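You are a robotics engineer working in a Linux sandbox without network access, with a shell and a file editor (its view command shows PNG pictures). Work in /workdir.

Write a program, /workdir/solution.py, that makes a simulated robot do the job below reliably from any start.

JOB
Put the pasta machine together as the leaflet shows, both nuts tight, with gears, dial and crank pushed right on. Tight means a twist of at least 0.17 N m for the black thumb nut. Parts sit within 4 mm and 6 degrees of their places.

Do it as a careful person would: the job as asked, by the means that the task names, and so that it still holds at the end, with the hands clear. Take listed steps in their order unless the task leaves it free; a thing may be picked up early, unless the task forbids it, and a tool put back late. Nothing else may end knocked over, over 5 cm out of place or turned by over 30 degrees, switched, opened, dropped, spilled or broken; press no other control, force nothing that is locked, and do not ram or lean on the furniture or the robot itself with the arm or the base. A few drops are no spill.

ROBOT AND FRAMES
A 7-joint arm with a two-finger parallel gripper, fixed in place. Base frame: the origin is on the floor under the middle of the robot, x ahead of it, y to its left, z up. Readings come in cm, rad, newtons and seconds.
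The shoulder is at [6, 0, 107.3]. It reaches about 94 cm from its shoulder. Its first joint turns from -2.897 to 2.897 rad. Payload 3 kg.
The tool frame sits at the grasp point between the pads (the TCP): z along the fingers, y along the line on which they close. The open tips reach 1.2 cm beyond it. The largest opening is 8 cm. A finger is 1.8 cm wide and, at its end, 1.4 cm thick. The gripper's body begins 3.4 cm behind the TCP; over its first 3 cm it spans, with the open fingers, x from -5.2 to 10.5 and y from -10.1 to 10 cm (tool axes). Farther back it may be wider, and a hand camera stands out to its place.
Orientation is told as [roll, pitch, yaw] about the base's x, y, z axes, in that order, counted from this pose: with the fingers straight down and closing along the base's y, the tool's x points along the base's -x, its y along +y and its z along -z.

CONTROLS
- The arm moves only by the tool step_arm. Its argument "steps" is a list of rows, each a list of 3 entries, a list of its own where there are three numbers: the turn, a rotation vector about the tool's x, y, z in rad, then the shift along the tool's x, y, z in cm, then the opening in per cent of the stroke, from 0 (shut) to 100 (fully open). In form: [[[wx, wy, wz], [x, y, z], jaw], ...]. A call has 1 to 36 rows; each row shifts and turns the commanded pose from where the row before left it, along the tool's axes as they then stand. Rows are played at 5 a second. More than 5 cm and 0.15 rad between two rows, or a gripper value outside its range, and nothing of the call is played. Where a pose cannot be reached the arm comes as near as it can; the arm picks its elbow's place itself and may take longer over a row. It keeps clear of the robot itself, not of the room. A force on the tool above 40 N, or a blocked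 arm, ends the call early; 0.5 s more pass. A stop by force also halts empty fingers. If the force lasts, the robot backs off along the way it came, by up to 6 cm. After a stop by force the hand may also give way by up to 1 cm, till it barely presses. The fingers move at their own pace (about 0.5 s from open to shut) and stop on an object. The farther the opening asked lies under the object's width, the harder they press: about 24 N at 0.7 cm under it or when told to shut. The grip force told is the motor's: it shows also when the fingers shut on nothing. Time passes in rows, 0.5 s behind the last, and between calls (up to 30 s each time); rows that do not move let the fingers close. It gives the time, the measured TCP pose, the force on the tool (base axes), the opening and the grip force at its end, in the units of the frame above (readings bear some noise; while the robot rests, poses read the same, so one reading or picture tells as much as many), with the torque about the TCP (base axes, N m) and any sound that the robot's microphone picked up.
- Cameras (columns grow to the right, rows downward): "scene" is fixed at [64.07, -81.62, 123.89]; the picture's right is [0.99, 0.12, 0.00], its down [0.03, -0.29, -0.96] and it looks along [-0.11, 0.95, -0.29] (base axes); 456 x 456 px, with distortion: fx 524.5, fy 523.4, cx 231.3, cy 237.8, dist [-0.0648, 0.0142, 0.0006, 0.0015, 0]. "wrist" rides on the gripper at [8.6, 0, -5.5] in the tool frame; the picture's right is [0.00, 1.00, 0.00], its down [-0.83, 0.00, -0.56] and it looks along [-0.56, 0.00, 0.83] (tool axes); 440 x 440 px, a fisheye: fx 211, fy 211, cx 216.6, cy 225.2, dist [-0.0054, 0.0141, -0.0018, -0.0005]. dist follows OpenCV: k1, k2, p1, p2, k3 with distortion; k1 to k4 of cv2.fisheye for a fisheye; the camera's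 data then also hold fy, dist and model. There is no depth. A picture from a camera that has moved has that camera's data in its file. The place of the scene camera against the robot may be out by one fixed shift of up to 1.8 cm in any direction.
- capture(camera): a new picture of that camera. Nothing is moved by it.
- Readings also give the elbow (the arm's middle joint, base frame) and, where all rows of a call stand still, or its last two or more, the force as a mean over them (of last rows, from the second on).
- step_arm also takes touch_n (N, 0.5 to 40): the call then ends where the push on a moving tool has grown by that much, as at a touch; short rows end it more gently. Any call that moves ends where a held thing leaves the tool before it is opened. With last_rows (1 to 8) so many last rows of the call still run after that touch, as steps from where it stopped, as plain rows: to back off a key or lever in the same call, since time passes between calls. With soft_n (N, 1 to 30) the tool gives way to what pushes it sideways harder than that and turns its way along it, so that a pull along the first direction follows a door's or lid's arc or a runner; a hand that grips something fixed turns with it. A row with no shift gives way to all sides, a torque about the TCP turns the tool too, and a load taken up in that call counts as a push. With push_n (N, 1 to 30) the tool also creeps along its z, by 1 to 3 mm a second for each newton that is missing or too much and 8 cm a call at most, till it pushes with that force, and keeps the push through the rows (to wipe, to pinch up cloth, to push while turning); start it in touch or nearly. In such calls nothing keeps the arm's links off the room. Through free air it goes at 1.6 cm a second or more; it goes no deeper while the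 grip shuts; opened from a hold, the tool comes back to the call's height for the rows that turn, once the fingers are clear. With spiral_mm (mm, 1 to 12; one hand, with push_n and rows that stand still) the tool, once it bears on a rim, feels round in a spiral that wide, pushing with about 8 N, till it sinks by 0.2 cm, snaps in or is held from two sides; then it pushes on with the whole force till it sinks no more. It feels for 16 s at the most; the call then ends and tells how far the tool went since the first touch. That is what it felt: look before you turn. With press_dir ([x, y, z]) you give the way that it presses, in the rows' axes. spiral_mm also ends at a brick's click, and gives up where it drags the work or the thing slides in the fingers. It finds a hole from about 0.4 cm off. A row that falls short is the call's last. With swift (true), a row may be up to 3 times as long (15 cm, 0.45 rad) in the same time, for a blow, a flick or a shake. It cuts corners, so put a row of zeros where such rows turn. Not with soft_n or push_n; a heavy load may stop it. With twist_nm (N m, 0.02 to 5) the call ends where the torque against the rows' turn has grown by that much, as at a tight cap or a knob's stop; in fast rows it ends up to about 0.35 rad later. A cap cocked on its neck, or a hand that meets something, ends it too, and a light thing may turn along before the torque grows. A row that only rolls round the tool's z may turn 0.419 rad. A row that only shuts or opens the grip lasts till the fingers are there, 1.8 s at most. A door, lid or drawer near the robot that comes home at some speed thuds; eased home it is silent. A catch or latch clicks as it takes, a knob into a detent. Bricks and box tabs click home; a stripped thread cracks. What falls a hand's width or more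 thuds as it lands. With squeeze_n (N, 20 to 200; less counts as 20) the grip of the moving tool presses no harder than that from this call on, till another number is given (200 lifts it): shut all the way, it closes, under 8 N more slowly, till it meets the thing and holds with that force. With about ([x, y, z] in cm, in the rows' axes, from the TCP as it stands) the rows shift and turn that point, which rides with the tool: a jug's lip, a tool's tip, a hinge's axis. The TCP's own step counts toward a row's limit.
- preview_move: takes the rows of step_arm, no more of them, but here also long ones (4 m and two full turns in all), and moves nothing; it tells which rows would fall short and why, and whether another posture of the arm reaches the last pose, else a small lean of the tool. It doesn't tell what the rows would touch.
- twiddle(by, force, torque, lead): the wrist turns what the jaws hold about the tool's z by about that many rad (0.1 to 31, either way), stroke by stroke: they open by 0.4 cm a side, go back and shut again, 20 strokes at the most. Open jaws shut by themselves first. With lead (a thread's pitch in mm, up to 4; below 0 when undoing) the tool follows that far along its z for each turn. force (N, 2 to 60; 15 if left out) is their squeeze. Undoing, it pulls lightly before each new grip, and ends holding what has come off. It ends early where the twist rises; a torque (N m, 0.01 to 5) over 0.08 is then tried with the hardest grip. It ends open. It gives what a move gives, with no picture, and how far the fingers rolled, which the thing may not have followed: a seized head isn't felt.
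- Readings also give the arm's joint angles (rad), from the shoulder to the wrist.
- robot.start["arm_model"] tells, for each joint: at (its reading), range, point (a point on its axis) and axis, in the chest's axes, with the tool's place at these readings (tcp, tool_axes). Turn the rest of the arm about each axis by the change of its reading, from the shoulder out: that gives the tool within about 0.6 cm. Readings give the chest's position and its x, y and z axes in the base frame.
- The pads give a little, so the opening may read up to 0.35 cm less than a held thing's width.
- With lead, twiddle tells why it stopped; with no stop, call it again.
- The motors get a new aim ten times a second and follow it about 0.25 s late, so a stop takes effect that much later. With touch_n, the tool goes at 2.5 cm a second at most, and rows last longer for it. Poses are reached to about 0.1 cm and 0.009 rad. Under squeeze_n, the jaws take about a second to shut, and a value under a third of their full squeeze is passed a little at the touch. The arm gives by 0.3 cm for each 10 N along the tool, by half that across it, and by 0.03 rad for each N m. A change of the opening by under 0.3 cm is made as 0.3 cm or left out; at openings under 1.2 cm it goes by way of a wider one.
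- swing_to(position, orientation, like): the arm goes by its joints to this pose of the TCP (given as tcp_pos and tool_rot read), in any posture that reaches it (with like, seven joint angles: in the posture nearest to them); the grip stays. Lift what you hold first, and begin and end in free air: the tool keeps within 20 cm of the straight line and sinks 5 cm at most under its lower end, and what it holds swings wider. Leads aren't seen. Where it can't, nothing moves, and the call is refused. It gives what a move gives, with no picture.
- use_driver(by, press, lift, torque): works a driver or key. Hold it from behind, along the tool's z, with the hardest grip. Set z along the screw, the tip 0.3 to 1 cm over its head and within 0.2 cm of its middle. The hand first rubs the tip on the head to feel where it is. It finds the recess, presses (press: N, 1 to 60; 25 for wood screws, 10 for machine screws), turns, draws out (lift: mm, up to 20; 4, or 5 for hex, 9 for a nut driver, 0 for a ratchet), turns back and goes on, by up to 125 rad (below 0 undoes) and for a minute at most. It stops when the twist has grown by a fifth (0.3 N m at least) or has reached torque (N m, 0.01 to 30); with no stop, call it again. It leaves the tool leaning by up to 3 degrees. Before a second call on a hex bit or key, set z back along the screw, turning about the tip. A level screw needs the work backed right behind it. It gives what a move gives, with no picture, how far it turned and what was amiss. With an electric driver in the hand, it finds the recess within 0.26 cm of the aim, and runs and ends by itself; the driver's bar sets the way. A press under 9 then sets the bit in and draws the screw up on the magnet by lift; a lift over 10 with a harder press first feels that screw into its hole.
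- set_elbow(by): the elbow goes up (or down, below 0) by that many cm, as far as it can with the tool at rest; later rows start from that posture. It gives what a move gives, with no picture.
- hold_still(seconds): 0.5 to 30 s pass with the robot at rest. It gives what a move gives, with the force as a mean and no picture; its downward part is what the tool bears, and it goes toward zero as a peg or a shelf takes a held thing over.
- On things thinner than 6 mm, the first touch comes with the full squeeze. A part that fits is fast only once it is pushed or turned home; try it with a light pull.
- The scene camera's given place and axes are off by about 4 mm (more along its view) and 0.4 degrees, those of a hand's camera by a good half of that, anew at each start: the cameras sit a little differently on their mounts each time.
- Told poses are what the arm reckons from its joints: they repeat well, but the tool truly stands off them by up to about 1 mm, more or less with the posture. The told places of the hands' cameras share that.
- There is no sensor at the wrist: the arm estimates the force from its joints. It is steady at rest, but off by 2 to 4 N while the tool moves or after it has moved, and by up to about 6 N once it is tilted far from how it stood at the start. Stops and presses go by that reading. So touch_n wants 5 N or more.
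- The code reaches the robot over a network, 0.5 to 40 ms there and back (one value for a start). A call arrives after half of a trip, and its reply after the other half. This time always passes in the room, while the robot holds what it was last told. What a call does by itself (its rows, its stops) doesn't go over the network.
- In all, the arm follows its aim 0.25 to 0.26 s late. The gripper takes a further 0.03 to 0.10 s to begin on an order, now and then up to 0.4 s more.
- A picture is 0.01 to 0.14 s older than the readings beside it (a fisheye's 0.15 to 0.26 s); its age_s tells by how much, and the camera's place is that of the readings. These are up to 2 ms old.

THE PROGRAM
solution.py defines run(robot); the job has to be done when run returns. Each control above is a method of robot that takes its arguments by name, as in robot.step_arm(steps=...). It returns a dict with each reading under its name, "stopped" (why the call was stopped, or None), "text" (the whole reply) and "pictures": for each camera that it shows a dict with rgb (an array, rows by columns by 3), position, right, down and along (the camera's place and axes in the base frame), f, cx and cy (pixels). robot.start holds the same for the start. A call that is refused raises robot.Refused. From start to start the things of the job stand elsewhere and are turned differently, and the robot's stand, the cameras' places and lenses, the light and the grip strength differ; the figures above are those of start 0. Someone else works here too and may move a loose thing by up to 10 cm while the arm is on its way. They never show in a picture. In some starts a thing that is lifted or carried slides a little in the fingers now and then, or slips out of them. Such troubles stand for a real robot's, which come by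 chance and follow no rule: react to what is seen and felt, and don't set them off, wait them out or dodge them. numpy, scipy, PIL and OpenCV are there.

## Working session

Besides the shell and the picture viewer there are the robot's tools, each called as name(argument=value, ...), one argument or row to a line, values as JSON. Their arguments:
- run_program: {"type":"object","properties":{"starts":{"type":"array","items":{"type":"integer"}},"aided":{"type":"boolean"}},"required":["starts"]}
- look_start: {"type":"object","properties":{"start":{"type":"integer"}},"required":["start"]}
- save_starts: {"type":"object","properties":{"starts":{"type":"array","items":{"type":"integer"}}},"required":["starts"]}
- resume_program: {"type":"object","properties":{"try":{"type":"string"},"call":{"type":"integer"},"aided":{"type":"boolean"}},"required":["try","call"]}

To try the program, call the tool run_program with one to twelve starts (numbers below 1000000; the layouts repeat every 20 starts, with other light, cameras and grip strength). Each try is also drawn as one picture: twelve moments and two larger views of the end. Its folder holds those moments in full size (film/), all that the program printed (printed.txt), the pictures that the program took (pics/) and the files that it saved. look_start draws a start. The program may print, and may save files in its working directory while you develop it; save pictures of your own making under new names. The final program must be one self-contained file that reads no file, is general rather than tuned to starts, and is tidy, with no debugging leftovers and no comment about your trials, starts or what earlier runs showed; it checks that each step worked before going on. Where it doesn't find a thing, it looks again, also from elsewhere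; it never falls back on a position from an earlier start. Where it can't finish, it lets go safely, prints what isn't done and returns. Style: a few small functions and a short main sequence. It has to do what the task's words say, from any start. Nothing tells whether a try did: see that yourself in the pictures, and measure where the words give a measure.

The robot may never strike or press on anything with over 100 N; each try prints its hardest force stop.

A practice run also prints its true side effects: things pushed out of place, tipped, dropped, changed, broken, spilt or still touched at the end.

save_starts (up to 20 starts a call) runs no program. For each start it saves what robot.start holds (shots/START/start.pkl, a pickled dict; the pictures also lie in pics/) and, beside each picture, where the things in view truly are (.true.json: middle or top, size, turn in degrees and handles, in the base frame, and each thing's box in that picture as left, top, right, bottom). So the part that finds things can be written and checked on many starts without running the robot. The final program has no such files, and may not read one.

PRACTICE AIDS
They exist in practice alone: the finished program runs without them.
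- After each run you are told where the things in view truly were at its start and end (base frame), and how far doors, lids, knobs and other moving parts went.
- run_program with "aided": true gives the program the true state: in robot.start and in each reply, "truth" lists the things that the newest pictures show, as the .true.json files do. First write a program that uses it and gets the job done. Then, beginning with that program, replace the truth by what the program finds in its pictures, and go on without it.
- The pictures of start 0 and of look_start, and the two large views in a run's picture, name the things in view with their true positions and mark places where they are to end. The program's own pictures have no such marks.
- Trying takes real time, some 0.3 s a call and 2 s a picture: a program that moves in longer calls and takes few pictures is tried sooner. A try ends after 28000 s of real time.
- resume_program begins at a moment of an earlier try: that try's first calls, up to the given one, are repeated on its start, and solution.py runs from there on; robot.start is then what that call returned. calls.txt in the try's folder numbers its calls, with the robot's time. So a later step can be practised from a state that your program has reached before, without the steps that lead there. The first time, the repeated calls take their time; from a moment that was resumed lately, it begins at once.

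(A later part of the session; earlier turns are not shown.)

View /workdir/v/a.png

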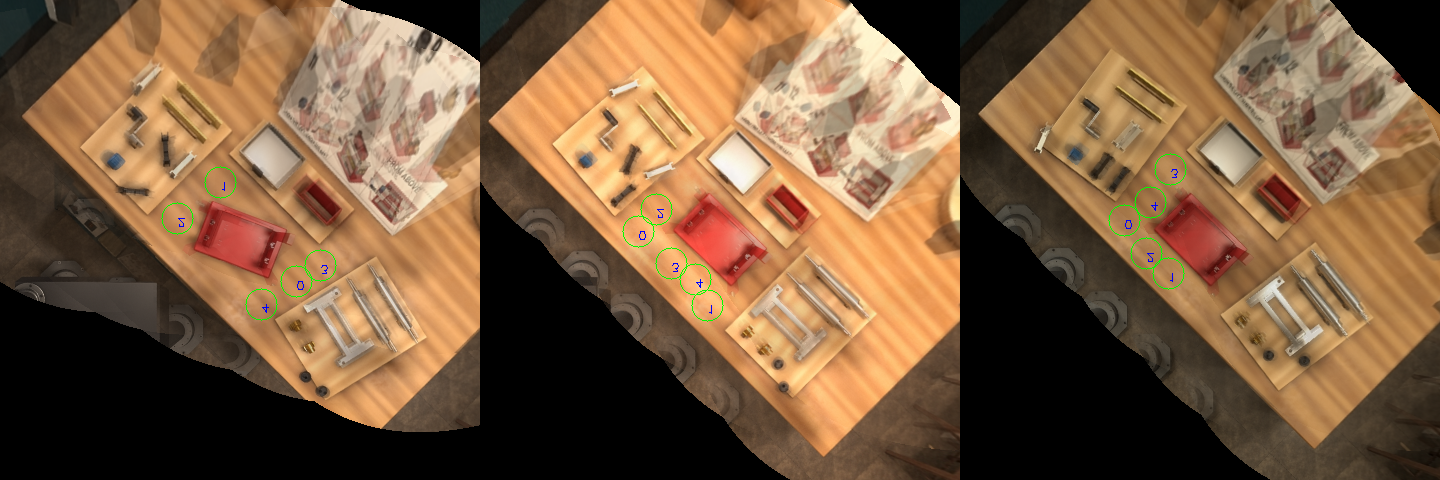

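```bash
cd /workdir; ls; wc -l src/*.py dev/*.py
```

```text
__pycache__
dev
pics
runs
shots
solution.py
src
start0
v
   136 src/a_geo.py
    86 src/b_parts.py
   163 src/c_see.py
   169 src/d_find.py
   102 src/e_arm.py
   116 src/f_plan.py
    32 src/g_steps.py
   205 src/h_job.py
     2 dev/_state.py
    52 dev/arm1.py
    30 dev/base0.py
    59 dev/cam.py
    12 dev/draw.py
    16 dev/f1.py
    22 dev/f2.py
    40 dev/f3.py
     7 dev/f4.py
    62 dev/fit0.py
    89 dev/geo.py
    77 dev/hooks.py
    67 dev/lib.py
    11 dev/mont.py
    10 dev/ov.py
    15 dev/s1.py
    11 dev/t1.py
    14 dev/t2.py
    27 dev/t3.py
    21 dev/t4.py
    10 dev/t5.py
    14 dev/t6.py
    18 dev/t7.py
    10 dev/u1.py
    18 dev/u2.py
    28 dev/u3.py
    13 dev/x1.py
    11 dev/x2.py
    25 dev/x3.py
  1800 total
```

```bash
cd /workdir; cat src/a_geo.py src/b_parts.py
```

```text
"""Assembles the pasta machine in the leaflet's order, guided by the wrist camera.

Lengths are in cm, angles in rad, forces in N. Poses are 4 x 4 matrices in the base frame.
"""
from dataclasses import dataclass
from functools import cached_property, lru_cache
from itertools import product

import cv2
import numpy as np
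from numpy.linalg import inv, norm
from scipy.spatial import ConvexHull
from scipy.spatial.transform import Rotation

X, Y, Z = np.eye(3)
DEGREE = np.pi / 180


class Setback(Exception):
    """A step did not work out."""


# ---------------------------------------------------------------- geometry

def unit(vectors):
    return vectors / (norm(vectors, axis=-1, keepdims=True) + 1e-12)


def dot(a, b):
    return (a * b).sum(-1)


def pose(place=(0, 0, 0), rotation=np.eye(3)):
    matrix = np.eye(4)
    matrix[:3, :3], matrix[:3, 3] = rotation, place
    return matrix


def turn(vector, place=(0, 0, 0)):
    """The pose that is turned by a rotation vector."""
    return pose(place, Rotation.from_rotvec(vector).as_matrix())


def rotvec(matrix):
    return Rotation.from_matrix(matrix[:3, :3]).as_rotvec()


def tipping(start, end):
    """The shortest rotation vector from one direction to another."""
    return unit(np.cross(start + 1e-9 * Y, end)) * np.arccos(np.clip(start @ end, -1, 1))


def apply(matrix, points):
    return np.asarray(points) @ matrix[:3, :3].T + matrix[:3, 3]


def box(x, y, z):
    """Corners of a box; each span is a pair, or a half width about zero."""
    return np.array(list(product(*(span if np.ndim(span) else (-span, span) for span in (x, y, z)))), float)


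def rod(axis, span, radius, at=(0, 0, 0)):
    """Corners of a cylinder along a coordinate axis."""
    angle = np.arange(24) * np.pi / 12
    ring = radius * (np.outer(np.cos(angle), np.roll(axis, 1)) + np.outer(np.sin(angle), np.roll(axis, 2)))
    return np.vstack([ring + axis * end + at for end in span])


def mirrored(corners, *axes):
    pieces = [corners]
    for axis in axes:
        pieces += [piece * (1 - 2 * axis) for piece in pieces]
    return pieces


class Solid:
    """A union of convex pieces, with points sampled along its edges."""

    def __init__(self, *pieces, spacing=0.25):
        hulls = [ConvexHull(piece) for piece in pieces]
        planes = [np.unique(hull.equations.round(6) + 0.0, axis=0) for hull in hulls]
        self.pieces, self.corners = pieces, np.vstack(pieces)
        self.radius = norm(self.corners, axis=1).max()
        self.planes = np.vstack(planes)
        self.first = np.cumsum([0] + [len(each) for each in planes[:-1]])
        edges = np.array([row for hull in hulls for row in self.sample(hull, spacing)]).transpose(1, 0, 2)
        point, _, one, two = edges
        buried = np.maximum(self.depth(point + 0.02 * one - 0.01 * two), self.depth(point + 0.02 * two - 0.01 * one))
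        self.edges = edges[:, buried < 0]
        self.skin = np.vstack([self.corners, self.edges[0, ::2]])

    @staticmethod
    def sample(hull, spacing):
        """Yields points on a hull's edges, each with the edge's direction and its two faces' normals."""
        for face, others in enumerate(hull.neighbors):
            for corner, other in enumerate(others):
                one, two = hull.equations[[face, other], :3]
                if face < other and one @ two < 0.9999:
                    a, b = hull.points[np.delete(hull.simplices[face], corner)]
                    count = max(1, round(norm(b - a) / spacing))
                    yield from ([a + (b - a) * (n + 0.5) / count, unit(b - a), one, two] for n in range(count))

    def depth(self, points):
        """How deep points lie inside (negative: outside)."""
        height = self.planes[:, :3] @ points.T + self.planes[:, 3:]
        return -np.maximum.reduceat(height, self.first).min(0)

    def hides(self, eye, points):
        """Which points are hidden from the eye."""
        slope = self.planes[:, :3] @ (points - eye).T + 1e-12
        crossing = -(self.planes[:, :3] @ eye + self.planes[:, 3] + 0.01)[:, None] / slope
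        enter = np.maximum.reduceat(np.where(slope < 0, crossing, 0), self.first)
        leave = np.minimum.reduceat(np.where(slope > 0, crossing, 1), self.first)
        return (enter < leave).any(0)

    def outline(self, eye):
        """The edge points that the eye sees, their directions, and which lie on a silhouette."""
        point, tangent, one, two = self.edges
        sees_one, sees_two = dot(eye - point, one) > 0, dot(eye - point, two) > 0
        keep = np.where(dot(one, two) > 0.9, sees_one ^ sees_two, sees_one | sees_two)
        keep[keep] = ~self.hides(eye, point[keep])
        return point[keep], tangent[keep], (sees_one ^ sees_two)[keep]


@lru_cache(None)
def hand(width, whole=True):
    """The gripper in the tool frame; the whole of it includes the camera and the wrist."""
    half = width / 2
    pad = np.vstack([box(0.9, (half, half + 1.35), [1.2]), box(0.9, (half, half + 1.6), [-0.6])])
    knuckle = np.vstack([box(1.05, (half + 0.25, half + 1.65), [-0.6]), box(1.05, (half + 0.25, half + 2.8), (-2.2, -3.4))])
    front = [*mirrored(pad, Y), *mirrored(knuckle, Y), np.vstack([box(1.85, 10.1, (-3.4, -4)), box(2.4, 10.1, (-9, -10))])]
    rest = [box((-5.2, -2), 1.7, (-4.6, -10)), box((7.7, 10.5), 1.4, (-4.7, -8)),
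            box((2, 7.7), 1.4, (-6.5, -10)), box(5, 5, (-10.5, -30))]
    return Solid(*front, *rest * whole, spacing=0.5)


# ---------------------------------------------------------------- the parts

TABLE, BOARD = 74.5, 75.3
STUDS = [(7.8, -4.1, 0), (-7.8, 4.1, 0)]
FLANGES = mirrored(box((0.55, 0.82), (2.72, 3.57), 1.23), X, Y)
BEARING = [box(0.55, 2.98, (-1.23, 0.78)), box(0.55, 0.83, (0.78, 1.23)),
           *mirrored(box(0.55, (1.87, 2.98), (0.78, 1.23)), Y), *FLANGES]
HALF_TURN = [pose(), turn(Z * np.pi)]


def spun(axis, step=15):
    return [turn(axis * angle * DEGREE) for angle in range(0, 360, step)]


@dataclass(eq=False)
class Kind:
    """A sort of part: how it looks, how it may lie and where it may be pinched."""
    name: str
    colour: str
    shape: Solid
    pinches: tuple = ()         # each a point, the closing direction and the width
    ups: tuple = (Z,)           # its directions that may point up at rest, the usual one first
    twins: tuple = (pose(),)    # the turns that make no difference to it
    fixture: tuple = ()         # the stand that it comes on


@dataclass(eq=False)
class Thing:
    kind: Kind
    pose: np.ndarray
    score: float = 0

    @property
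    def shape(self):
        return self.kind.shape

    @property
    def place(self):
        return self.pose[:3, 3]


FRAME = Kind("frame", "red", Solid(
    box(9.96, 6.44, (0.11, 1.2)), *mirrored(box((7.32, 8.28), 4.97, (1.2, 5)), X),
    *mirrored(np.vstack([box((7.32, 8.28), (3.06, 4.97), (5, 9.75)), box((7.32, 8.28), (3.2, 4.97), (9.75, 10.01))]), X, Y),
    *(rod(Z, (10.01, 12.05), 0.3, stud) for stud in STUDS),
    *mirrored(box((6.64, 7.32), (1.25, 1.5), (3.65, 4.78)), X, Y),
    *mirrored(box((6.64, 7.32), (2.1, 2.36), (3.65, 4.78)), X, Y)))
CATCHER = Kind("flour catcher", "grey", Solid(
    box(6.38, 4.96, (0, 0.15)), *mirrored(box(6.38, (4.83, 4.96), (0.15, 1.55)), Y),
    *mirrored(box((6.25, 6.38), 4.83, (0.15, 1.55)), X), box(1.45, (-5.58, -4.96), (0.4, 2.57))),
    [((0, -5.22, 1.5), Y, 0.75), ((0, 4.92, 1.25), Y, 0.15), ((3.2, -4.92, 1.25), Y, 0.15), ((-3.2, -4.92, 1.25), Y, 0.15)])
WIPER = Kind("wiper", "yellow", Solid(box(7.2, 0.2, 1.1)),
             [((x, 0, 0.7), Y, 0.4) for x in (0, -2.5, 2.5, -5, 5)], fixture=[box(5, 0.7, (-1.1, -0.3))])
LOWER = Kind("lower bearing", "black", Solid(*BEARING, spacing=0.15),
             [((0, 0, 0.6), X, 1.1), ((0, 0, 0.3), Y, 7.2)], (Z, X, -X, -Z), HALF_TURN)
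UPPER = Kind("upper bearing", "white", Solid(*(piece * (1, 1, -1) for piece in BEARING), spacing=0.15),
             [((0, 0, 0.85), X, 1.1), ((0, 0, 0.3), Y, 7.2)], (Z, X, -X, -Z), HALF_TURN)
ROLLER = Kind("roller", "grey", Solid(rod(X, (-6.8, 6.8), 1.25), rod(X, (-11, 11), 0.4), spacing=0.35),
              [((0, 0, 0), Y, 2.5)], twins=spun(X), fixture=[box(5.5, 1.3, (-1.65, -0.8))])
COVER = Kind("cover", "grey", Solid(
    *mirrored(box((6.82, 8.8), 5.1, 0.3), X), *mirrored(box(6.82, (1.3, 2.6), 0.3), Y),
    *mirrored(box((5.57, 6.82), 1.3, 0.3), X), *(rod(Z, (-0.3, 0.33), 0.38, stud) for stud in STUDS)),
    [((0, 0, 0), Y, 5.2)], (Z, -Z))
NUT = Kind("thumb nut", "black", Solid(
    rod(Z, (-0.16, 0.8), 1.28), rod(Z, (-0.8, -0.16), 0.65), rod(Z, (0, 0.83), 0.36), spacing=0.15),
    [((0, 0, 0.3), Y, 2.55)], (Z, X, -Z), spun(Z))
HOPPER = Kind("hopper", "red", Solid(
    *mirrored(box(5.5, (2.12, 2.4), (0.19, 1.9)), Y),
    *mirrored(np.vstack([box(5.5, (2.12, 2.4), (0.18, 0.19)), box(5.5, (0.7, 1.38), (-1.25, -1.24))]), Y),
    *mirrored(np.vstack([box((5.22, 5.5), 2.12, (0.19, 1.9)), box((5.22, 5.5), 0.7, (-1.9, -1.24))]), X),
    *mirrored(box(5.5, (0.7, 0.92), (-1.9, -1.24)), Y)),
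    [((0, 0, 1.3), Y, 4.8), ((5.36, 0, 1.3), X, 0.28), ((-5.36, 0, 1.3), X, 0.28)])
GEAR = Kind("gear", "brass", Solid(
    rod(X, (-1.1, 0.1), 1.28), rod(X, (0.1, 1.1), 0.75), rod(X, (-1.13, 1.13), 0.43), spacing=0.15),
    [((1.25, 0, 0), Y, 1.5), ((-0.3, 0, 0), Y, 2.55)], (Z, X, -X), spun(X), [box((-1.1, 0.1), 1.3, (-1.65, -0.8))])
DIAL = Kind("dial", "blue", Solid(rod(X, (-1.4, 1.4), 1.6), rod(X, (0, 1.43), 0.48), spacing=0.15),
            [((-0.2, 0, 0), Y, 3.2)], (Z, -X, X), spun(X), [box(1, 1.6, (-1.9, -1))])
CRANK = Kind("crank", "plain", Solid(
    rod(X, (0.1, 3.9), 0.8), box((0.1, 0.6), (0, 5), 0.57), rod(X, (-3.9, 0.1), 0.78, (0, 4.8, 0)), spacing=0.15),
    [((1.9, 0, 0), spin[:3, 1], 1.6) for spin in spun(X)[:12]], (Z, -Z))
STOCK = {CATCHER: 1, COVER: 1, ROLLER: 2, HOPPER: 1, DIAL: 1, CRANK: 1, WIPER: 2, GEAR: 2, LOWER: 2, UPPER: 2, NUT: 2}


LOOSE = (LOWER, UPPER, NUT)
```

```bash
cd /workdir; cat src/c_see.py src/d_find.py
```

```text
# ---------------------------------------------------------------- seeing

MOUNT = pose((8.567, 0, -5.46), np.array([[0, 1, 0], unit(np.array([-0.827, 0, -0.562])),
                                          unit(np.array([-0.562, 0, 0.827]))]).T)


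def ramp(value, zero, one):
    return np.clip((value - zero) / (one - zero), 0, 1)


class View:
    """A picture of the wrist camera, with the poses of the tool and the camera."""

    def __init__(self, picture, width, mount):
        self.rgb = picture["rgb"].astype(np.float32)
        self.focal = np.array([picture["f"], picture["fy"]])
        self.middle = np.array([picture["cx"], picture["cy"]])
        self.bend = np.r_[picture["dist"][::-1], 1]
        axes = Rotation.from_matrix(np.transpose([picture["right"], picture["down"], picture["along"]]))
        self.tool = pose(picture["position"], axes.as_matrix()) @ inv(MOUNT)
        self.camera = self.tool @ mount
        self.hand = Thing(Kind("hand", "", hand(round(max(0, width - 0.1), 1), False)), self.tool)

    @property
    def eye(self):
        return self.camera[:3, 3]

    def project(self, points):
        local = (points - self.eye) @ self.camera[:3, :3]
        angle = np.arctan2(norm(local[..., :2], axis=-1), local[..., 2])
        return unit(local[..., :2]) * (angle * np.polyval(self.bend, angle ** 2))[..., None] * self.focal + self.middle

    @cached_property
    def colours(self):
        """For each colour how surely each pixel has it, judged against the wood in the picture."""
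        rgb = cv2.GaussianBlur(self.rgb, (0, 0), 0.6) + 3
        red, green, blue = rgb.transpose(2, 0, 1)
        wood = (red > 1.6 * blue) & (green > 0.55 * red) & (green > 1.2 * blue) & (red > 90)
        red, green, blue = np.log(rgb / np.median(rgb[wood], 0) if wood.any() else rgb / 150).transpose(2, 0, 1)
        greenish, bluish = green - red, blue - green
        neutral = ramp(greenish, -0.3, -0.1) * ramp(greenish, 0.55, 0.4)
        grey, black = ramp(bluish, 0.1, 0.25) * neutral, ramp(bluish - red, 0.6, 0.9) * neutral
        return {"red": ramp(greenish, -0.1, -0.35) * ramp(bluish, -0.3, -0.1), "blue": ramp(greenish, 0.35, 0.55),
                "black": black, "grey": grey * ramp(red, -0.9, -0.6),
                "white": grey * ramp(red, -0.45, -0.2), "brass": ramp(bluish, -0.15, -0.4),
                "yellow": ramp(1.5 * greenish - bluish, 0.12, 0.3), "plain": np.maximum(black, grey), "light": rgb.mean(-1),
                "wood": ramp(abs(bluish - 0.05), 0.25, 0.15) * neutral * ramp(red, -0.8, -0.6)}

    def sample(self, pixels, colour=None):
        image = self.colours[colour] if colour else self.rgb
        return cv2.remap(image, pixels.astype(np.float32), None, cv2.INTER_CUBIC)

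    def covers(self, pixels):
        return (norm(pixels - self.middle, axis=-1) < 218) & (np.abs(pixels - 220).max(-1) < 214)

    def sees(self, points, others):
        """Which points are in the picture and not behind the hand or other things."""
        keep = self.covers(self.project(points))
        sights = points - self.eye
        for other in [self.hand, *others]:
            offset = other.place - self.eye
            miss = offset - sights * np.clip(sights @ offset / dot(sights, sights), 0, 1)[:, None]
            near, back = keep & (norm(miss, axis=1) < other.shape.radius), inv(other.pose)
            if near.any():
                keep[near] = ~other.shape.hides(apply(back, self.eye), apply(back, points[near]))
        return keep

    def outline(self, shape, place, others):
        points, tangents, rim = shape.outline(apply(inv(place), self.eye))
        keep = self.sees(apply(place, points), others)
        return points[keep], tangents[keep], rim[keep]

    def edges(self, points, tangents, reach):
        """Pixel offsets to the picture's nearest edges, their change with each point, and their weights."""
        pixels = self.project(points)
        along = unit(self.project(points + 0.05 * tangents) - pixels)
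        across = along[:, ::-1] * (1, -1)
        slopes = np.stack([dot(self.project(points + axis / 1000) - pixels, across) for axis in (X, Y, Z)], 1) * 1000
        steps = np.arange(-round(3 * reach) - 2, round(3 * reach) + 3) / 2
        profile = sum(self.sample((pixels + k * along)[:, None] + steps[:, None] * across[:, None]) for k in (-1, 0, 1))
        change = norm(profile[:, 2:] - profile[:, :-2], axis=2) / 3
        before, peak, after, steps = change[:, :-2], change[:, 1:-1], change[:, 2:], steps[2:-2]
        merit = ((peak >= before) & (peak > after)) * np.sqrt(peak) * np.exp(-(steps / reach) ** 2)
        best = np.arange(len(merit)), merit.argmax(1)
        before, peak, after = before[best], peak[best], after[best]
        offsets = steps[best[1]] + np.clip((before - after) / np.minimum(before - 2 * peak + after, -1e-6), -1, 1) / 4
        return offsets, slopes, (merit[best] > 0) * peak ** 2 / (peak ** 2 + 144) / (1 + (2.5 * offsets / reach) ** 2) ** 2


def outlines(views, shape, place, others):
    pairs = [(view, view.outline(shape, place, others)) for view in views]
    return [(view, outline) for view, outline in pairs if len(outline[0]) > 8]


def edge_terms(view, outline, place, reach, *bases):
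    """Edge offsets and weights of a placed outline, with their change under a small motion in each basis."""
    points = apply(place, outline[0])
    offsets, slopes, weights = view.edges(points, outline[1] @ place[:3, :3].T, reach)
    columns = [part @ basis[:3, :3] for basis in bases for part in (slopes, np.cross(points - basis[:3, 3], slopes))]
    return np.hstack(columns), offsets, weights


def solve(terms, stiffness, drift):
    """One weighted least-squares step, held back toward zero drift."""
    change, offsets, weights = (np.concatenate(each) for each in zip(*terms))
    weighted = change.T * weights / 3
    return np.linalg.solve(weighted @ change + np.diag(stiffness), weighted @ offsets - stiffness * drift)


def fit(shape, start, views, others, spread, reach=0.5, basis=None):
    """Lays a shape's edges on the pictures. Returns its pose and the share of its silhouette that is seen.

    The spread is how far the start may be off: three shifts and three turns, in the basis.
    """
    basis = pose(start[:3, 3]) if basis is None else basis
    place, drift, seen = start, np.zeros(6), []
    for step, share in enumerate(np.linspace(1, 0, 8)):
        seen = seen if step % 4 else outlines(views, shape, place, others)
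        if not seen:
            return start, 0.0
        pixels = [reach * view.focal[0] / norm(view.eye - start[:3, 3]) for view, _ in seen]
        terms = [edge_terms(view, outline, place, 1.5 * max(1, far / 1.5) ** share, basis)
                 for (view, outline), far in zip(seen, pixels)]
        drift += solve(terms, np.array(spread, float) ** -2, drift)
        place = basis @ turn(drift[3:], drift[:3]) @ inv(basis) @ start
    rims = np.concatenate([outline[2] for _, outline in seen])
    change, _, weights = (np.concatenate(each)[rims] for each in zip(*terms))
    facing = unit(change[:, :3] @ basis[:2, :3].T)
    return place, np.trace(np.linalg.solve(facing.T @ facing + 2 * np.eye(2), facing.T * (weights > 0.12) @ facing)) / 2


def refit(thing, views, others, spread, slides, basis=None):
    """Follows a thing that may have moved: fits it from where it was and from slides off that, while they help."""
    basis = thing.pose if basis is None else basis
    thing.pose, thing.score = fit(thing.shape, thing.pose, views, others, spread, 0.3, basis)
    for _ in range(5):
        results = []
        for slide in [sign * move for move in np.diag(slides) if move.any() for sign in (1, -1)]:
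            start = basis @ turn(slide[3:], slide[:3]) @ inv(basis) @ thing.pose
            place, score = fit(thing.shape, start, views, others, np.maximum(spread, abs(slide) / 2), 0.4, basis)
            results.append((score - (0.12 if slide[3:].any() else 0.07), score, place))
        merit, score, place = max(results, key=lambda result: result[0])
        if merit < thing.score:
            break
        thing.pose, thing.score = place, score


def calibrate(frame, views, mount):
    """Finds the frame's pose and the camera's true mount together. Returns the mount."""
    for reach in np.geomspace(9, 1.5, 12):
        terms = [edge_terms(view, outline, frame.pose, reach, frame.pose, view.camera)
                 for view, outline in outlines(views, frame.shape, frame.pose, [])]
        error = inv(MOUNT) @ mount
        drift = np.r_[0, 0, frame.place[2] - TABLE, tipping(Z, frame.pose[:3, 2]) @ frame.pose[:3, :3],
                      -error[:3, 3], -rotvec(error)]
        step = solve(terms, np.array([2, 2, 0.1, 0.003, 0.003, 0.2] + [0.3] * 3 + [0.007] * 3) ** -2, drift)
        frame.pose = frame.pose @ turn(step[3:6], step[:3])
        mount = mount @ turn(-step[9:], -step[6:9])
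        for view in views:
            view.camera = view.tool @ mount
    return mount


# ---------------------------------------------------------------- finding

CELL = 0.25


class Chart:
    """The colours of a square of the table from above, blended from views; near views count most."""

    def __init__(self, views, centre, half, height=BOARD + 1.2):
        steps = np.arange(-half, half, CELL)
        self.views, self.grid = views, np.stack(np.meshgrid(centre[0] + steps, centre[1] + steps, height), -1)[:, :, 0]
        self.pixels = [view.project(self.grid) for view in views]
        rays = [self.grid - view.eye for view in views]
        weights = np.array([view.covers(pixels) * (unit(ray) @ view.tool[:3, 2] > 0.4) * (30 / norm(ray, axis=-1)) ** 8
                            for view, pixels, ray in zip(views, self.pixels, rays)], np.float32)
        self.weights = weights / (weights.sum(0) + 1e-6)

    def __getitem__(self, colour):
        return sum(weight * view.sample(pixels, colour)
                   for view, pixels, weight in zip(self.views, self.pixels, self.weights))


def template(shape, attitude):
    """A filter that answers to a shape's footprint in one colour, with other colours round it."""
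    half = int(shape.radius / CELL) + 8
    inside = np.zeros((2 * half + 1,) * 2, np.uint8)
    for piece in shape.pieces:
        corners = (apply(attitude, piece)[:, :2] / CELL + half) * 16
        cv2.fillConvexPoly(inside, cv2.convexHull(corners.astype(np.int32)), 1, shift=4)
    gap = cv2.distanceTransform(1 - inside, cv2.DIST_L2, 3) * CELL
    around = (gap > 0.5) & (gap < 1.4)
    return (inside / inside.sum() - around / around.sum()).astype(np.float32)


def resting(kind, up, heading, place):
    """The kind's pose on a level surface at the place."""
    attitude = turn(Z * heading) @ turn(tipping(up, Z))
    return pose(place - Z * apply(attitude, kind.shape.corners)[:, 2].min()) @ attitude


def guesses(kind, up, chart, others, count):
    """Yields the poses at which the kind's footprint matches the chart best."""
    colours = chart[kind.colour]
    headings = np.linspace(0, 2 * np.pi, 8 * int(2 + kind.shape.radius), endpoint=False)
    best, index = np.full(colours.shape, -1.0), np.zeros(colours.shape, int)
    for number, heading in enumerate(headings):
        match = cv2.filter2D(colours, -1, template(kind.shape, resting(kind, up, heading, 0) * (1, 1, 1, 0)))
        index[match > best], best = number, np.maximum(best, match)
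    while count and best.max() > 0.15:
        peak = np.unravel_index(best.argmax(), best.shape)
        best[norm(chart.grid - chart.grid[peak], axis=-1) < 2.5] = -1
        starts = [resting(kind, up, headings[index[peak]] + extra, np.r_[chart.grid[peak][:2], height])
                  for extra in np.arange(0, 6.2, np.pi / 2 if kind.shape.radius < 3 else np.pi)
                  for height in ([TABLE] if kind is FRAME else [TABLE + 0.2, BOARD + 0.4])]
        if all(overlap(Thing(kind, starts[-1]), other) < 0.5 for other in others):
            count -= 1
            yield starts


def nearest(views, place, count=3):
    seeing = [view for view in views if view.covers(view.project(place))]
    return sorted(seeing, key=lambda view: norm(view.eye - place))[:count]


def tint(thing, views, others):
    """The share of a thing's picture that has its colour."""
    points = apply(thing.pose, np.vstack([0.3 * piece.mean(0) + 0.7 * piece for piece in thing.shape.pieces]))
    shares = [view.sample(view.project(points)[None], thing.kind.colour)[0][view.sees(points, others)] for view in views]
    return np.concatenate([[0], *shares]).mean()


def overlap(one, two):
    """How deep two things reach into each other (negative: the gap between them)."""
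    gap = norm(one.place - two.place) - one.shape.radius - two.shape.radius
    if gap > 1:
        return -gap
    return max(a.shape.depth(apply(inv(a.pose) @ b.pose, b.shape.skin)).max() for a, b in ((one, two), (two, one)))


def on_wood(thing, views):
    """The share of a ring round a thing that shows bare wood."""
    ring = apply(pose(np.r_[thing.place[:2], BOARD]), rod(Z, [0], thing.shape.radius + 1))
    return np.mean([view.sample(view.project(ring)[None], "wood") for view in views] or [0])


def examine(kind, start, views, others, facing):
    """Fits a part near a pose and scores it; it scores more upright, on the table and facing the usual way."""
    views = nearest(views, start[:3, 3])
    lean = 0.15 if kind.shape.radius < 5 else 0.02
    place, edges = fit(kind.shape, start, views, others, [0.5, 0.5, 0.5, lean, lean, 0.15], 0.6)
    thing = Thing(kind, place)
    sunk = max(0, TABLE - 0.2 - apply(place, kind.shape.corners)[:, 2].min())
    unusual = 0.02 * norm(tipping(place[2, :3], Z)) + 0.06 * (1 - place[:3, 0] @ facing) * (kind not in LOOSE)
    looks = min(1, 0.3 + 1.4 * tint(thing, views, others)) * min(1, 0.5 + 1.5 * on_wood(thing, views))
    thing.score = edges * looks - sunk - unusual
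    return thing


def best(things):
    return max(things, key=lambda thing: thing.score)


def polish(thing, views, others, facing):
    """Fits again from poses round the thing's, for as long as that helps."""
    for step in (1.2, 0.5):
        for _ in range(3):
            moves = [pose(step * way) for way in (*thing.pose[:3, :3].T, *-thing.pose[:3, :3].T)]
            moves += [turn(Z * sign * step / (1 + thing.shape.radius)) for sign in (-1, 0, 1)]
            starts = [pose(thing.place) @ move @ pose(-thing.place) @ thing.pose for move in moves]
            before, thing = thing.score, best([thing] + [examine(thing.kind, start, views, others, facing)
                                                         for start in starts])
            if thing.score < before + 0.04:
                break
    return thing


def apart(thing, others):
    return all(overlap(thing, other) < 0.15 and norm(thing.place - other.place) > 1.5 for other in others)


def search(kind, chart, others, facing, count=1, hints=()):
    """The best matches for a kind in the chart, apart from all known things."""
    groups = [starts for up in kind.ups for starts in guesses(kind, up, chart, others, count + 2)]
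    matches = [best(examine(kind, start, chart.views, others, facing) for start in starts)
               for starts in groups + [[hint] for hint in hints]]
    matches = sorted((thing for thing in matches if thing.score > 0.15), key=lambda thing: -thing.score)
    found = []
    while len(found) < count and matches:
        rivals = [polish(thing, chart.views, others + found, facing)
                  for thing in matches[:4] if thing.score > matches[0].score - 0.25]
        good = [thing for thing in rivals if thing.score > 0.33 and apart(thing, others + found)]
        found += [best(good)] if good else []
        matches = [thing for thing in matches if apart(thing, found)] if good else matches[len(rivals):]
    return found


def find_leaflet(chart, frame, parts):
    """The leaflet as an obstacle: a wall that leans back from the near edge of the largest white sheet."""
    local = apply(inv(frame.pose), chart.grid)
    paper = ((chart["white"] > 0.5) & (local[..., 1] > 10) & (abs(local[..., 0]) < 50)).astype(np.uint8)
    for part in parts:
        paper[norm(chart.grid - part.place, axis=-1) < min(7.5, part.shape.radius)] = 0
    sheets = cv2.findContours(cv2.morphologyEx(paper, cv2.MORPH_CLOSE, np.ones((5, 5))), cv2.RETR_EXTERNAL, 2)[0]
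    if not sheets or max(map(cv2.contourArea, sheets)) * CELL ** 2 < 250:
        return []
    columns, rows = cv2.approxPolyDP(cv2.convexHull(max(sheets, key=cv2.contourArea)), 6, True)[:, 0].T
    corners = chart.grid[rows, columns] * (1, 1, 0) + Z * TABLE
    a, b = max(zip(corners, np.roll(corners, -1, 0)), key=lambda edge: (edge[1] - edge[0]) @ frame.pose[:3, 0])
    wall = np.vstack([box(norm(b - a) / 2 + 1, (0, 25), (0, 0.1)), box(norm(b - a) / 2 + 1, (16, 25), (28, 29))])
    return [Thing(Kind("leaflet", "white", Solid(wall, spacing=0.5)),
                  turn(Z * np.arctan2(*(b - a)[1::-1]), (a + b) / 2))]


def find_spots(chart, things):
    """Bare, level places on the table between the things, at an easy reach; the best first."""
    disc = cv2.getStructuringElement(cv2.MORPH_ELLIPSE, (33, 33))
    light = cv2.GaussianBlur(np.log(chart["light"] + 10), (0, 0), 1)
    roughness = cv2.dilate(np.hypot(*np.gradient(light)), disc)
    bare = cv2.erode(cv2.GaussianBlur(chart["wood"], (0, 0), 2), disc)
    hull = ConvexHull(np.vstack([apply(thing.pose, thing.shape.corners) for thing in things])[:, :2])
    outside = (chart.grid[..., :2] @ hull.equations[:, :2].T + hull.equations[:, 2]).max(-1)
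    cost = 15 * roughness - bare + abs(norm(chart.grid[..., :2] - SHOULDER[:2], axis=-1) - 48) / 40 + 9 * (outside > 0)
    spots = []
    for _ in range(5):
        spots.append(chart.grid[np.unravel_index(cost.argmin(), cost.shape)] * (1, 1, 0) + BOARD * Z)
        cost[norm(chart.grid - spots[-1], axis=-1) < 7] = np.inf
    return spots
```

```bash
cd /workdir; cat src/e_arm.py src/f_plan.py src/g_steps.py
```

```text
# ---------------------------------------------------------------- moving

SHOULDER = np.array([6, 0, 107.3])
DOWN = pose(rotation=np.diag([-1.0, 1, -1]))
OVERHEAD = TABLE + 15.2     # above this the hand clears all things but the leaflet
TOUCH = 8


def polar(tool):
    """A tool pose as range, bearing, height, wrist roll and lean; straight lines in these suit the arm."""
    x, y, z = tool[:3, 3] - SHOULDER
    bearing, lean = np.arctan2(y, x), tipping(-Z, tool[:3, 2])
    heading = rotvec(turn(-lean) @ tool @ DOWN)[2]
    roll = (heading - bearing + 0.75 * np.pi) % (2 * np.pi) - 0.75 * np.pi
    return np.r_[np.hypot(x, y), bearing, z, roll, apply(turn(-Z * bearing), lean)]


def cartesian(values):
    span, bearing, z, roll = values[:4]
    return turn(Z * bearing, SHOULDER) @ turn(values[4:], (span, 0, z)) @ turn(Z * roll) @ DOWN


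def divided(poses, stride):
    """The path through the poses in steps that one row may take."""
    path = [poses[0]]
    for start, end in zip(poses, poses[1:]):
        move = inv(start) @ end
        shift, spin = move[:3, 3], rotvec(move)
        count = int(max(norm(shift) / stride, norm(spin) / 0.14)) + 1
        path += [start @ turn(spin * share, shift * share) for share in np.arange(1, count + 1) / count]
    return path


class Arm:
    """Moves the tool and the fingers, and keeps the newest readings."""

    def __init__(self, robot):
        self.robot, self.mount, self.bias = robot, MOUNT, np.zeros(3)
        self.read(robot.start)
        self.opening = self.width

    def read(self, reply, aim=None):
        """Takes in a reply. The aim is the commanded pose, which the tool misses by a little."""
        attitude = Rotation.from_euler("xyz", reply["tool_rot"]).as_matrix()
        self.tool = self.aim = pose(reply["tcp_pos"] + self.bias, attitude) @ DOWN
        self.width = reply["width"]
        if aim is not None and not reply["stopped"]:
            miss = inv(aim) @ self.tool
            self.aim = aim @ turn(rotvec(miss) / 4, miss[:3, 3] / 4)
        return reply["stopped"]

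    def look(self):
        view = View(self.robot.capture(camera="wrist")["pictures"]["wrist"], self.width, self.mount)
        offset = view.tool[:3, 3] - self.tool[:3, 3]
        self.bias, self.tool, self.aim = self.bias + offset, view.tool, pose(offset) @ self.aim
        return view

    def follow(self, poses, stride=4.0, **options):
        """Moves through the poses and comes to rest. Returns why it was stopped, if it was."""
        path = divided([self.aim, *poses, poses[-1], poses[-1]], stride)
        for first in range(0, len(path) - 1, 36):
            stretch = path[first:first + 37]
            moves = [inv(start) @ end for start, end in zip(stretch, stretch[1:])]
            rows = [[rotvec(move).tolist(), move[:3, 3].tolist(), min(100, self.opening / 0.08)] for move in moves]
            if stopped := self.read(self.robot.step_arm(steps=rows, **options), stretch[-1]):
                return stopped

    def grope(self, direction):
        """Presses on lightly and feels round in a spiral till what it holds slips in."""
        self.follow([self.aim], push_n=8, spiral_mm=4, press_dir=(direction @ self.tool[:3, :3]).tolist())

    def feel(self, goal, force=TOUCH, stride=1.0):
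        """Moves straight on till it arrives or touches. Returns how far short it is."""
        self.follow([goal], stride, touch_n=force)
        return norm(goal[:3, 3] - self.tool[:3, 3])

    def reach(self, goal):
        if self.feel(goal) > 0.4:
            raise Setback("something is in the way")

    def shift(self, vector):
        return self.feel(pose(vector) @ self.aim, 25)

    def jaws(self, opening):
        self.opening = float(opening)
        self.follow([self.aim] * 3)

    def travel(self, goal, load=np.zeros((0, 3))):
        """Goes up, across and gently down to the goal; the load is the corners of what it holds."""
        start, end = polar(self.tool), polar(goal)
        size = abs(end - start) @ (1 / 4, 20, 1 / 4, 7.5, 7.5, 7.5, 7.5)
        arc = [cartesian(start + (end - start) * share) for share in np.linspace(0, 1, int(size / 1.3) + 2)]
        points = np.vstack([hand(8).corners, load])
        height = max(OVERHEAD - (points @ tool[2, :3]).min() for tool in arc)
        arc = [pose(Z * max(0, height - tool[2, 3])) @ tool for tool in arc]
        stopped = self.follow(arc)
        if stopped or norm(arc[-1][:3, 3] - self.tool[:3, 3]) > 1.5:
            raise Setback(stopped or "the arm can't get there")
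        if norm(goal[:3, 3] - self.tool[:3, 3]) > 1:
            self.reach(goal)


# ---------------------------------------------------------------- choosing grips

@dataclass(eq=False)
class Grip:
    tool: np.ndarray    # the tool's pose in the part's frame
    width: float
    cost: float


@dataclass
class Plan:
    grip: Grip
    start: np.ndarray   # the part's pose now, or a twin of it
    end: np.ndarray     # the part's pose when let go
    room: float         # the free space round the fingers at the start


def gripper(tool, width):
    return Thing(Kind("hand", "", hand(round(width, 1))), tool)


@lru_cache(None)
def grips(kind):
    """All ways to pinch a part without touching the rest of it."""
    found, part = [], Thing(kind, pose())
    for (point, across, width), spin, flip, bite in product(kind.pinches, spun(Y), HALF_TURN, (0.9, 0.6, 0.4)):
        tool = turn(tipping(Y, across), point) @ spin @ flip @ pose(Z * (bite - 1.2))
        unusual = 0.05 * norm(np.subtract(point, kind.pinches[0][0])) + 0.3 * (width != kind.pinches[0][2])
        if overlap(gripper(tool, width + 0.3), part) < -0.07:
            found.append(Grip(tool, width, unusual + 1.2 * (0.9 - bite) ** 2))
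    return found


def effort(tools, steepest=1.15):
    """How awkward tool poses are for the arm; endless where it can't take them."""
    place, x, z = tools[..., :3, 3] - SHOULDER, tools[..., :3, 0], tools[..., :3, 2]
    outward = unit(place * (1, 1, 0))
    ahead = unit(outward - z * dot(outward, z)[..., None])
    wrist = place - 20.7 * z - 8.8 * ahead
    roll = (np.arctan2(dot(np.cross(ahead, x), z), -dot(ahead, x)) + 0.75 * np.pi) % (2 * np.pi) - 1.0 * np.pi
    sideways = abs(dot(z, np.cross(Z, outward)))
    lean = np.arccos(np.clip(-z[..., 2], -1, 1))
    margin = np.min([(71.5 - norm(wrist, axis=-1)) / 6, (norm(wrist[..., :2], axis=-1) - 18) / 10,
                     (2.8 - abs(roll) - 0.5 * sideways) / 0.6], 0)
    return np.where((margin > 0) & (lean < steepest), lean ** 2 + 0.6 * np.maximum(0, 1 - margin) ** 2, np.inf)


def room(tool, width, way, obstacles, floor):
    """The least free space round the opened hand at a pose, as it draws back, and along a way."""
    least = 1.0
    for shift in (0 * Z, -1.5 * tool[:3, 2], way / 2, way, -4 * tool[:3, 2]):
        opened = gripper(pose(shift) @ tool, width + 0.6)
        heights = apply(opened.pose, opened.shape.corners)[:, 2]
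        fingers = opened.shape.corners[:, 2] > -1
        least = min(least, heights[fingers].min() - floor + 0.1, heights[~fingers].min() - BOARD)
        for other in obstacles:
            if least > 0.07 and norm(other.place - tool[:3, 3]) < other.shape.radius + 18:
                least = min(least, -overlap(opened, other))
    return least


def cheapest(estimates, actual):
    """The lowest actual cost with its details, trying only options whose low estimate could win."""
    lowest = (np.inf,)
    for number in np.argsort(estimates):
        if estimates[number] >= lowest[0]:
            break
        lowest = min(lowest, actual(number), key=lambda option: option[0])
    return lowest


def plan(part, ends, way, obstacles, steepest=1.15, fees=0):
    """The best grip that can both take the part and leave it at one of the end poses, or None."""
    options = grips(part.kind)
    held = np.array([grip.tool for grip in options])[:, None]
    starts = part.pose @ np.array(part.kind.twins)
    floor = min(BOARD, apply(part.pose, part.shape.corners)[:, 2].min())
    taking, leaving = effort(starts @ held), effort(np.array(ends) @ held, steepest) + fees

    def roomiest(grip, places, efforts, way, floor):
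        def actual(number):
            free = room(places[number] @ grip.tool, grip.width, way, obstacles, floor)
            return efforts[number] + (0.05 / free - 0.05 if free > 0.07 else np.inf), places[number], free
        return cheapest(efforts, actual)

    def actual(number):
        grip = options[number]
        take = roomiest(grip, starts, taking[number], 3 * Z, floor)
        leave = roomiest(grip, ends, leaving[number], way, TABLE) if take[0] < np.inf else take
        return (grip.cost + take[0] + leave[0], Plan(grip, take[1], leave[1], take[2])) if leave[0] < np.inf else leave

    choice = cheapest(taking.min(1) + leaving.min(1) + [grip.cost for grip in options], actual)
    return choice[1] if choice[0] < np.inf else None


def pusher(point, direction, gap, obstacles):
    """The best pose of the nearly shut hand whose tips touch a point from a direction, or None."""
    tips = box(0.9, gap / 2 + 1.4, [1.2])
    slant, side = tipping(-Z, direction), unit(np.cross(direction, Z + 0.01 * X))
    level = turn(Z * np.arctan2(side[1], side[0]))
    tools = []
    for share, sway, roll in product((0, 0.17, 0.33, 0.5, 0.67), (0, -0.3, 0.3), spun(Z, 90)):
        tool = turn(slant * share) @ turn(np.cross(side, Z) * sway) @ level @ roll @ DOWN
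        corners = apply(tool, tips)
        leading = corners[corners @ direction > (corners @ direction).max() - 0.01].mean(0)
        tools.append(pose(point - leading + 0.4 * (tool[:3, 2] - direction * (tool[:3, 2] @ direction))) @ tool)
    efforts = effort(np.array(tools))

    def actual(number):
        free = room(tools[number], gap - 0.6, -2 * direction, obstacles, TABLE)
        return efforts[number] + (0.05 / free if free > 0.07 else np.inf), tools[number]

    choice = cheapest(efforts, actual)
    return choice[1] if choice[0] < np.inf else None


# ---------------------------------------------------------------- the leaflet's steps

@dataclass
class Step:
    kind: Kind
    seat: tuple                     # where the part belongs in the frame
    way: np.ndarray                 # from where it is let go to just clear of what it slides into
    drops: tuple = (0 * X,)         # where it may be let go, from its seat; fingers push it the rest of the way
    shove: tuple = ()               # the point of it that they push on, and the direction
    force: float = TOUCH            # the push that takes it home


def shaft_step(kind, x, y, back):
    """A part that is pushed onto a roller's shaft by its back."""
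    out = np.sign(x) * X
    return Step(kind, (x, y, 7.42), 2.9 * out, [short * out for short in (0, 0.5, 1, 1.55)], (back * X, -out), 25)


STEPS = [
    Step(CATCHER, (0, 0, 1.2), 4.2 * Z, [-3.6 * Y], ((0, -5.6, 1.6), Y)),
    Step(WIPER, (0, 1.8, 4.9), 1.6 * Z), Step(WIPER, (0, -1.8, 4.9), 1.6 * Z),
    Step(LOWER, (-7.8, 0, 6.25), 5.3 * Z), Step(LOWER, (7.8, 0, 6.25), 5.3 * Z),
    Step(ROLLER, (0, -1.35, 7.42), 1.4 * Z), Step(ROLLER, (0, 1.35, 7.42), 1.4 * Z, [0 * Z, 0.55 * Z]),
    Step(UPPER, (-7.8, 0, 8.75), 2.8 * Z), Step(UPPER, (7.8, 0, 8.75), 2.8 * Z),
    Step(COVER, (0, 0, 10.31), 2.4 * Z),
    Step(NUT, (7.8, -4.1, 11.41), 1.8 * Z), Step(NUT, (-7.8, 4.1, 11.41), 1.8 * Z),
    Step(HOPPER, (0, 0, 11.85), 1.1 * Z),
    shaft_step(GEAR, 9.7, 1.35, 1.1), shaft_step(GEAR, 9.7, -1.35, 1.1),
    shaft_step(DIAL, -10, 1.35, -1.4), shaft_step(CRANK, -12.5, -1.35, 0.1),
]
```

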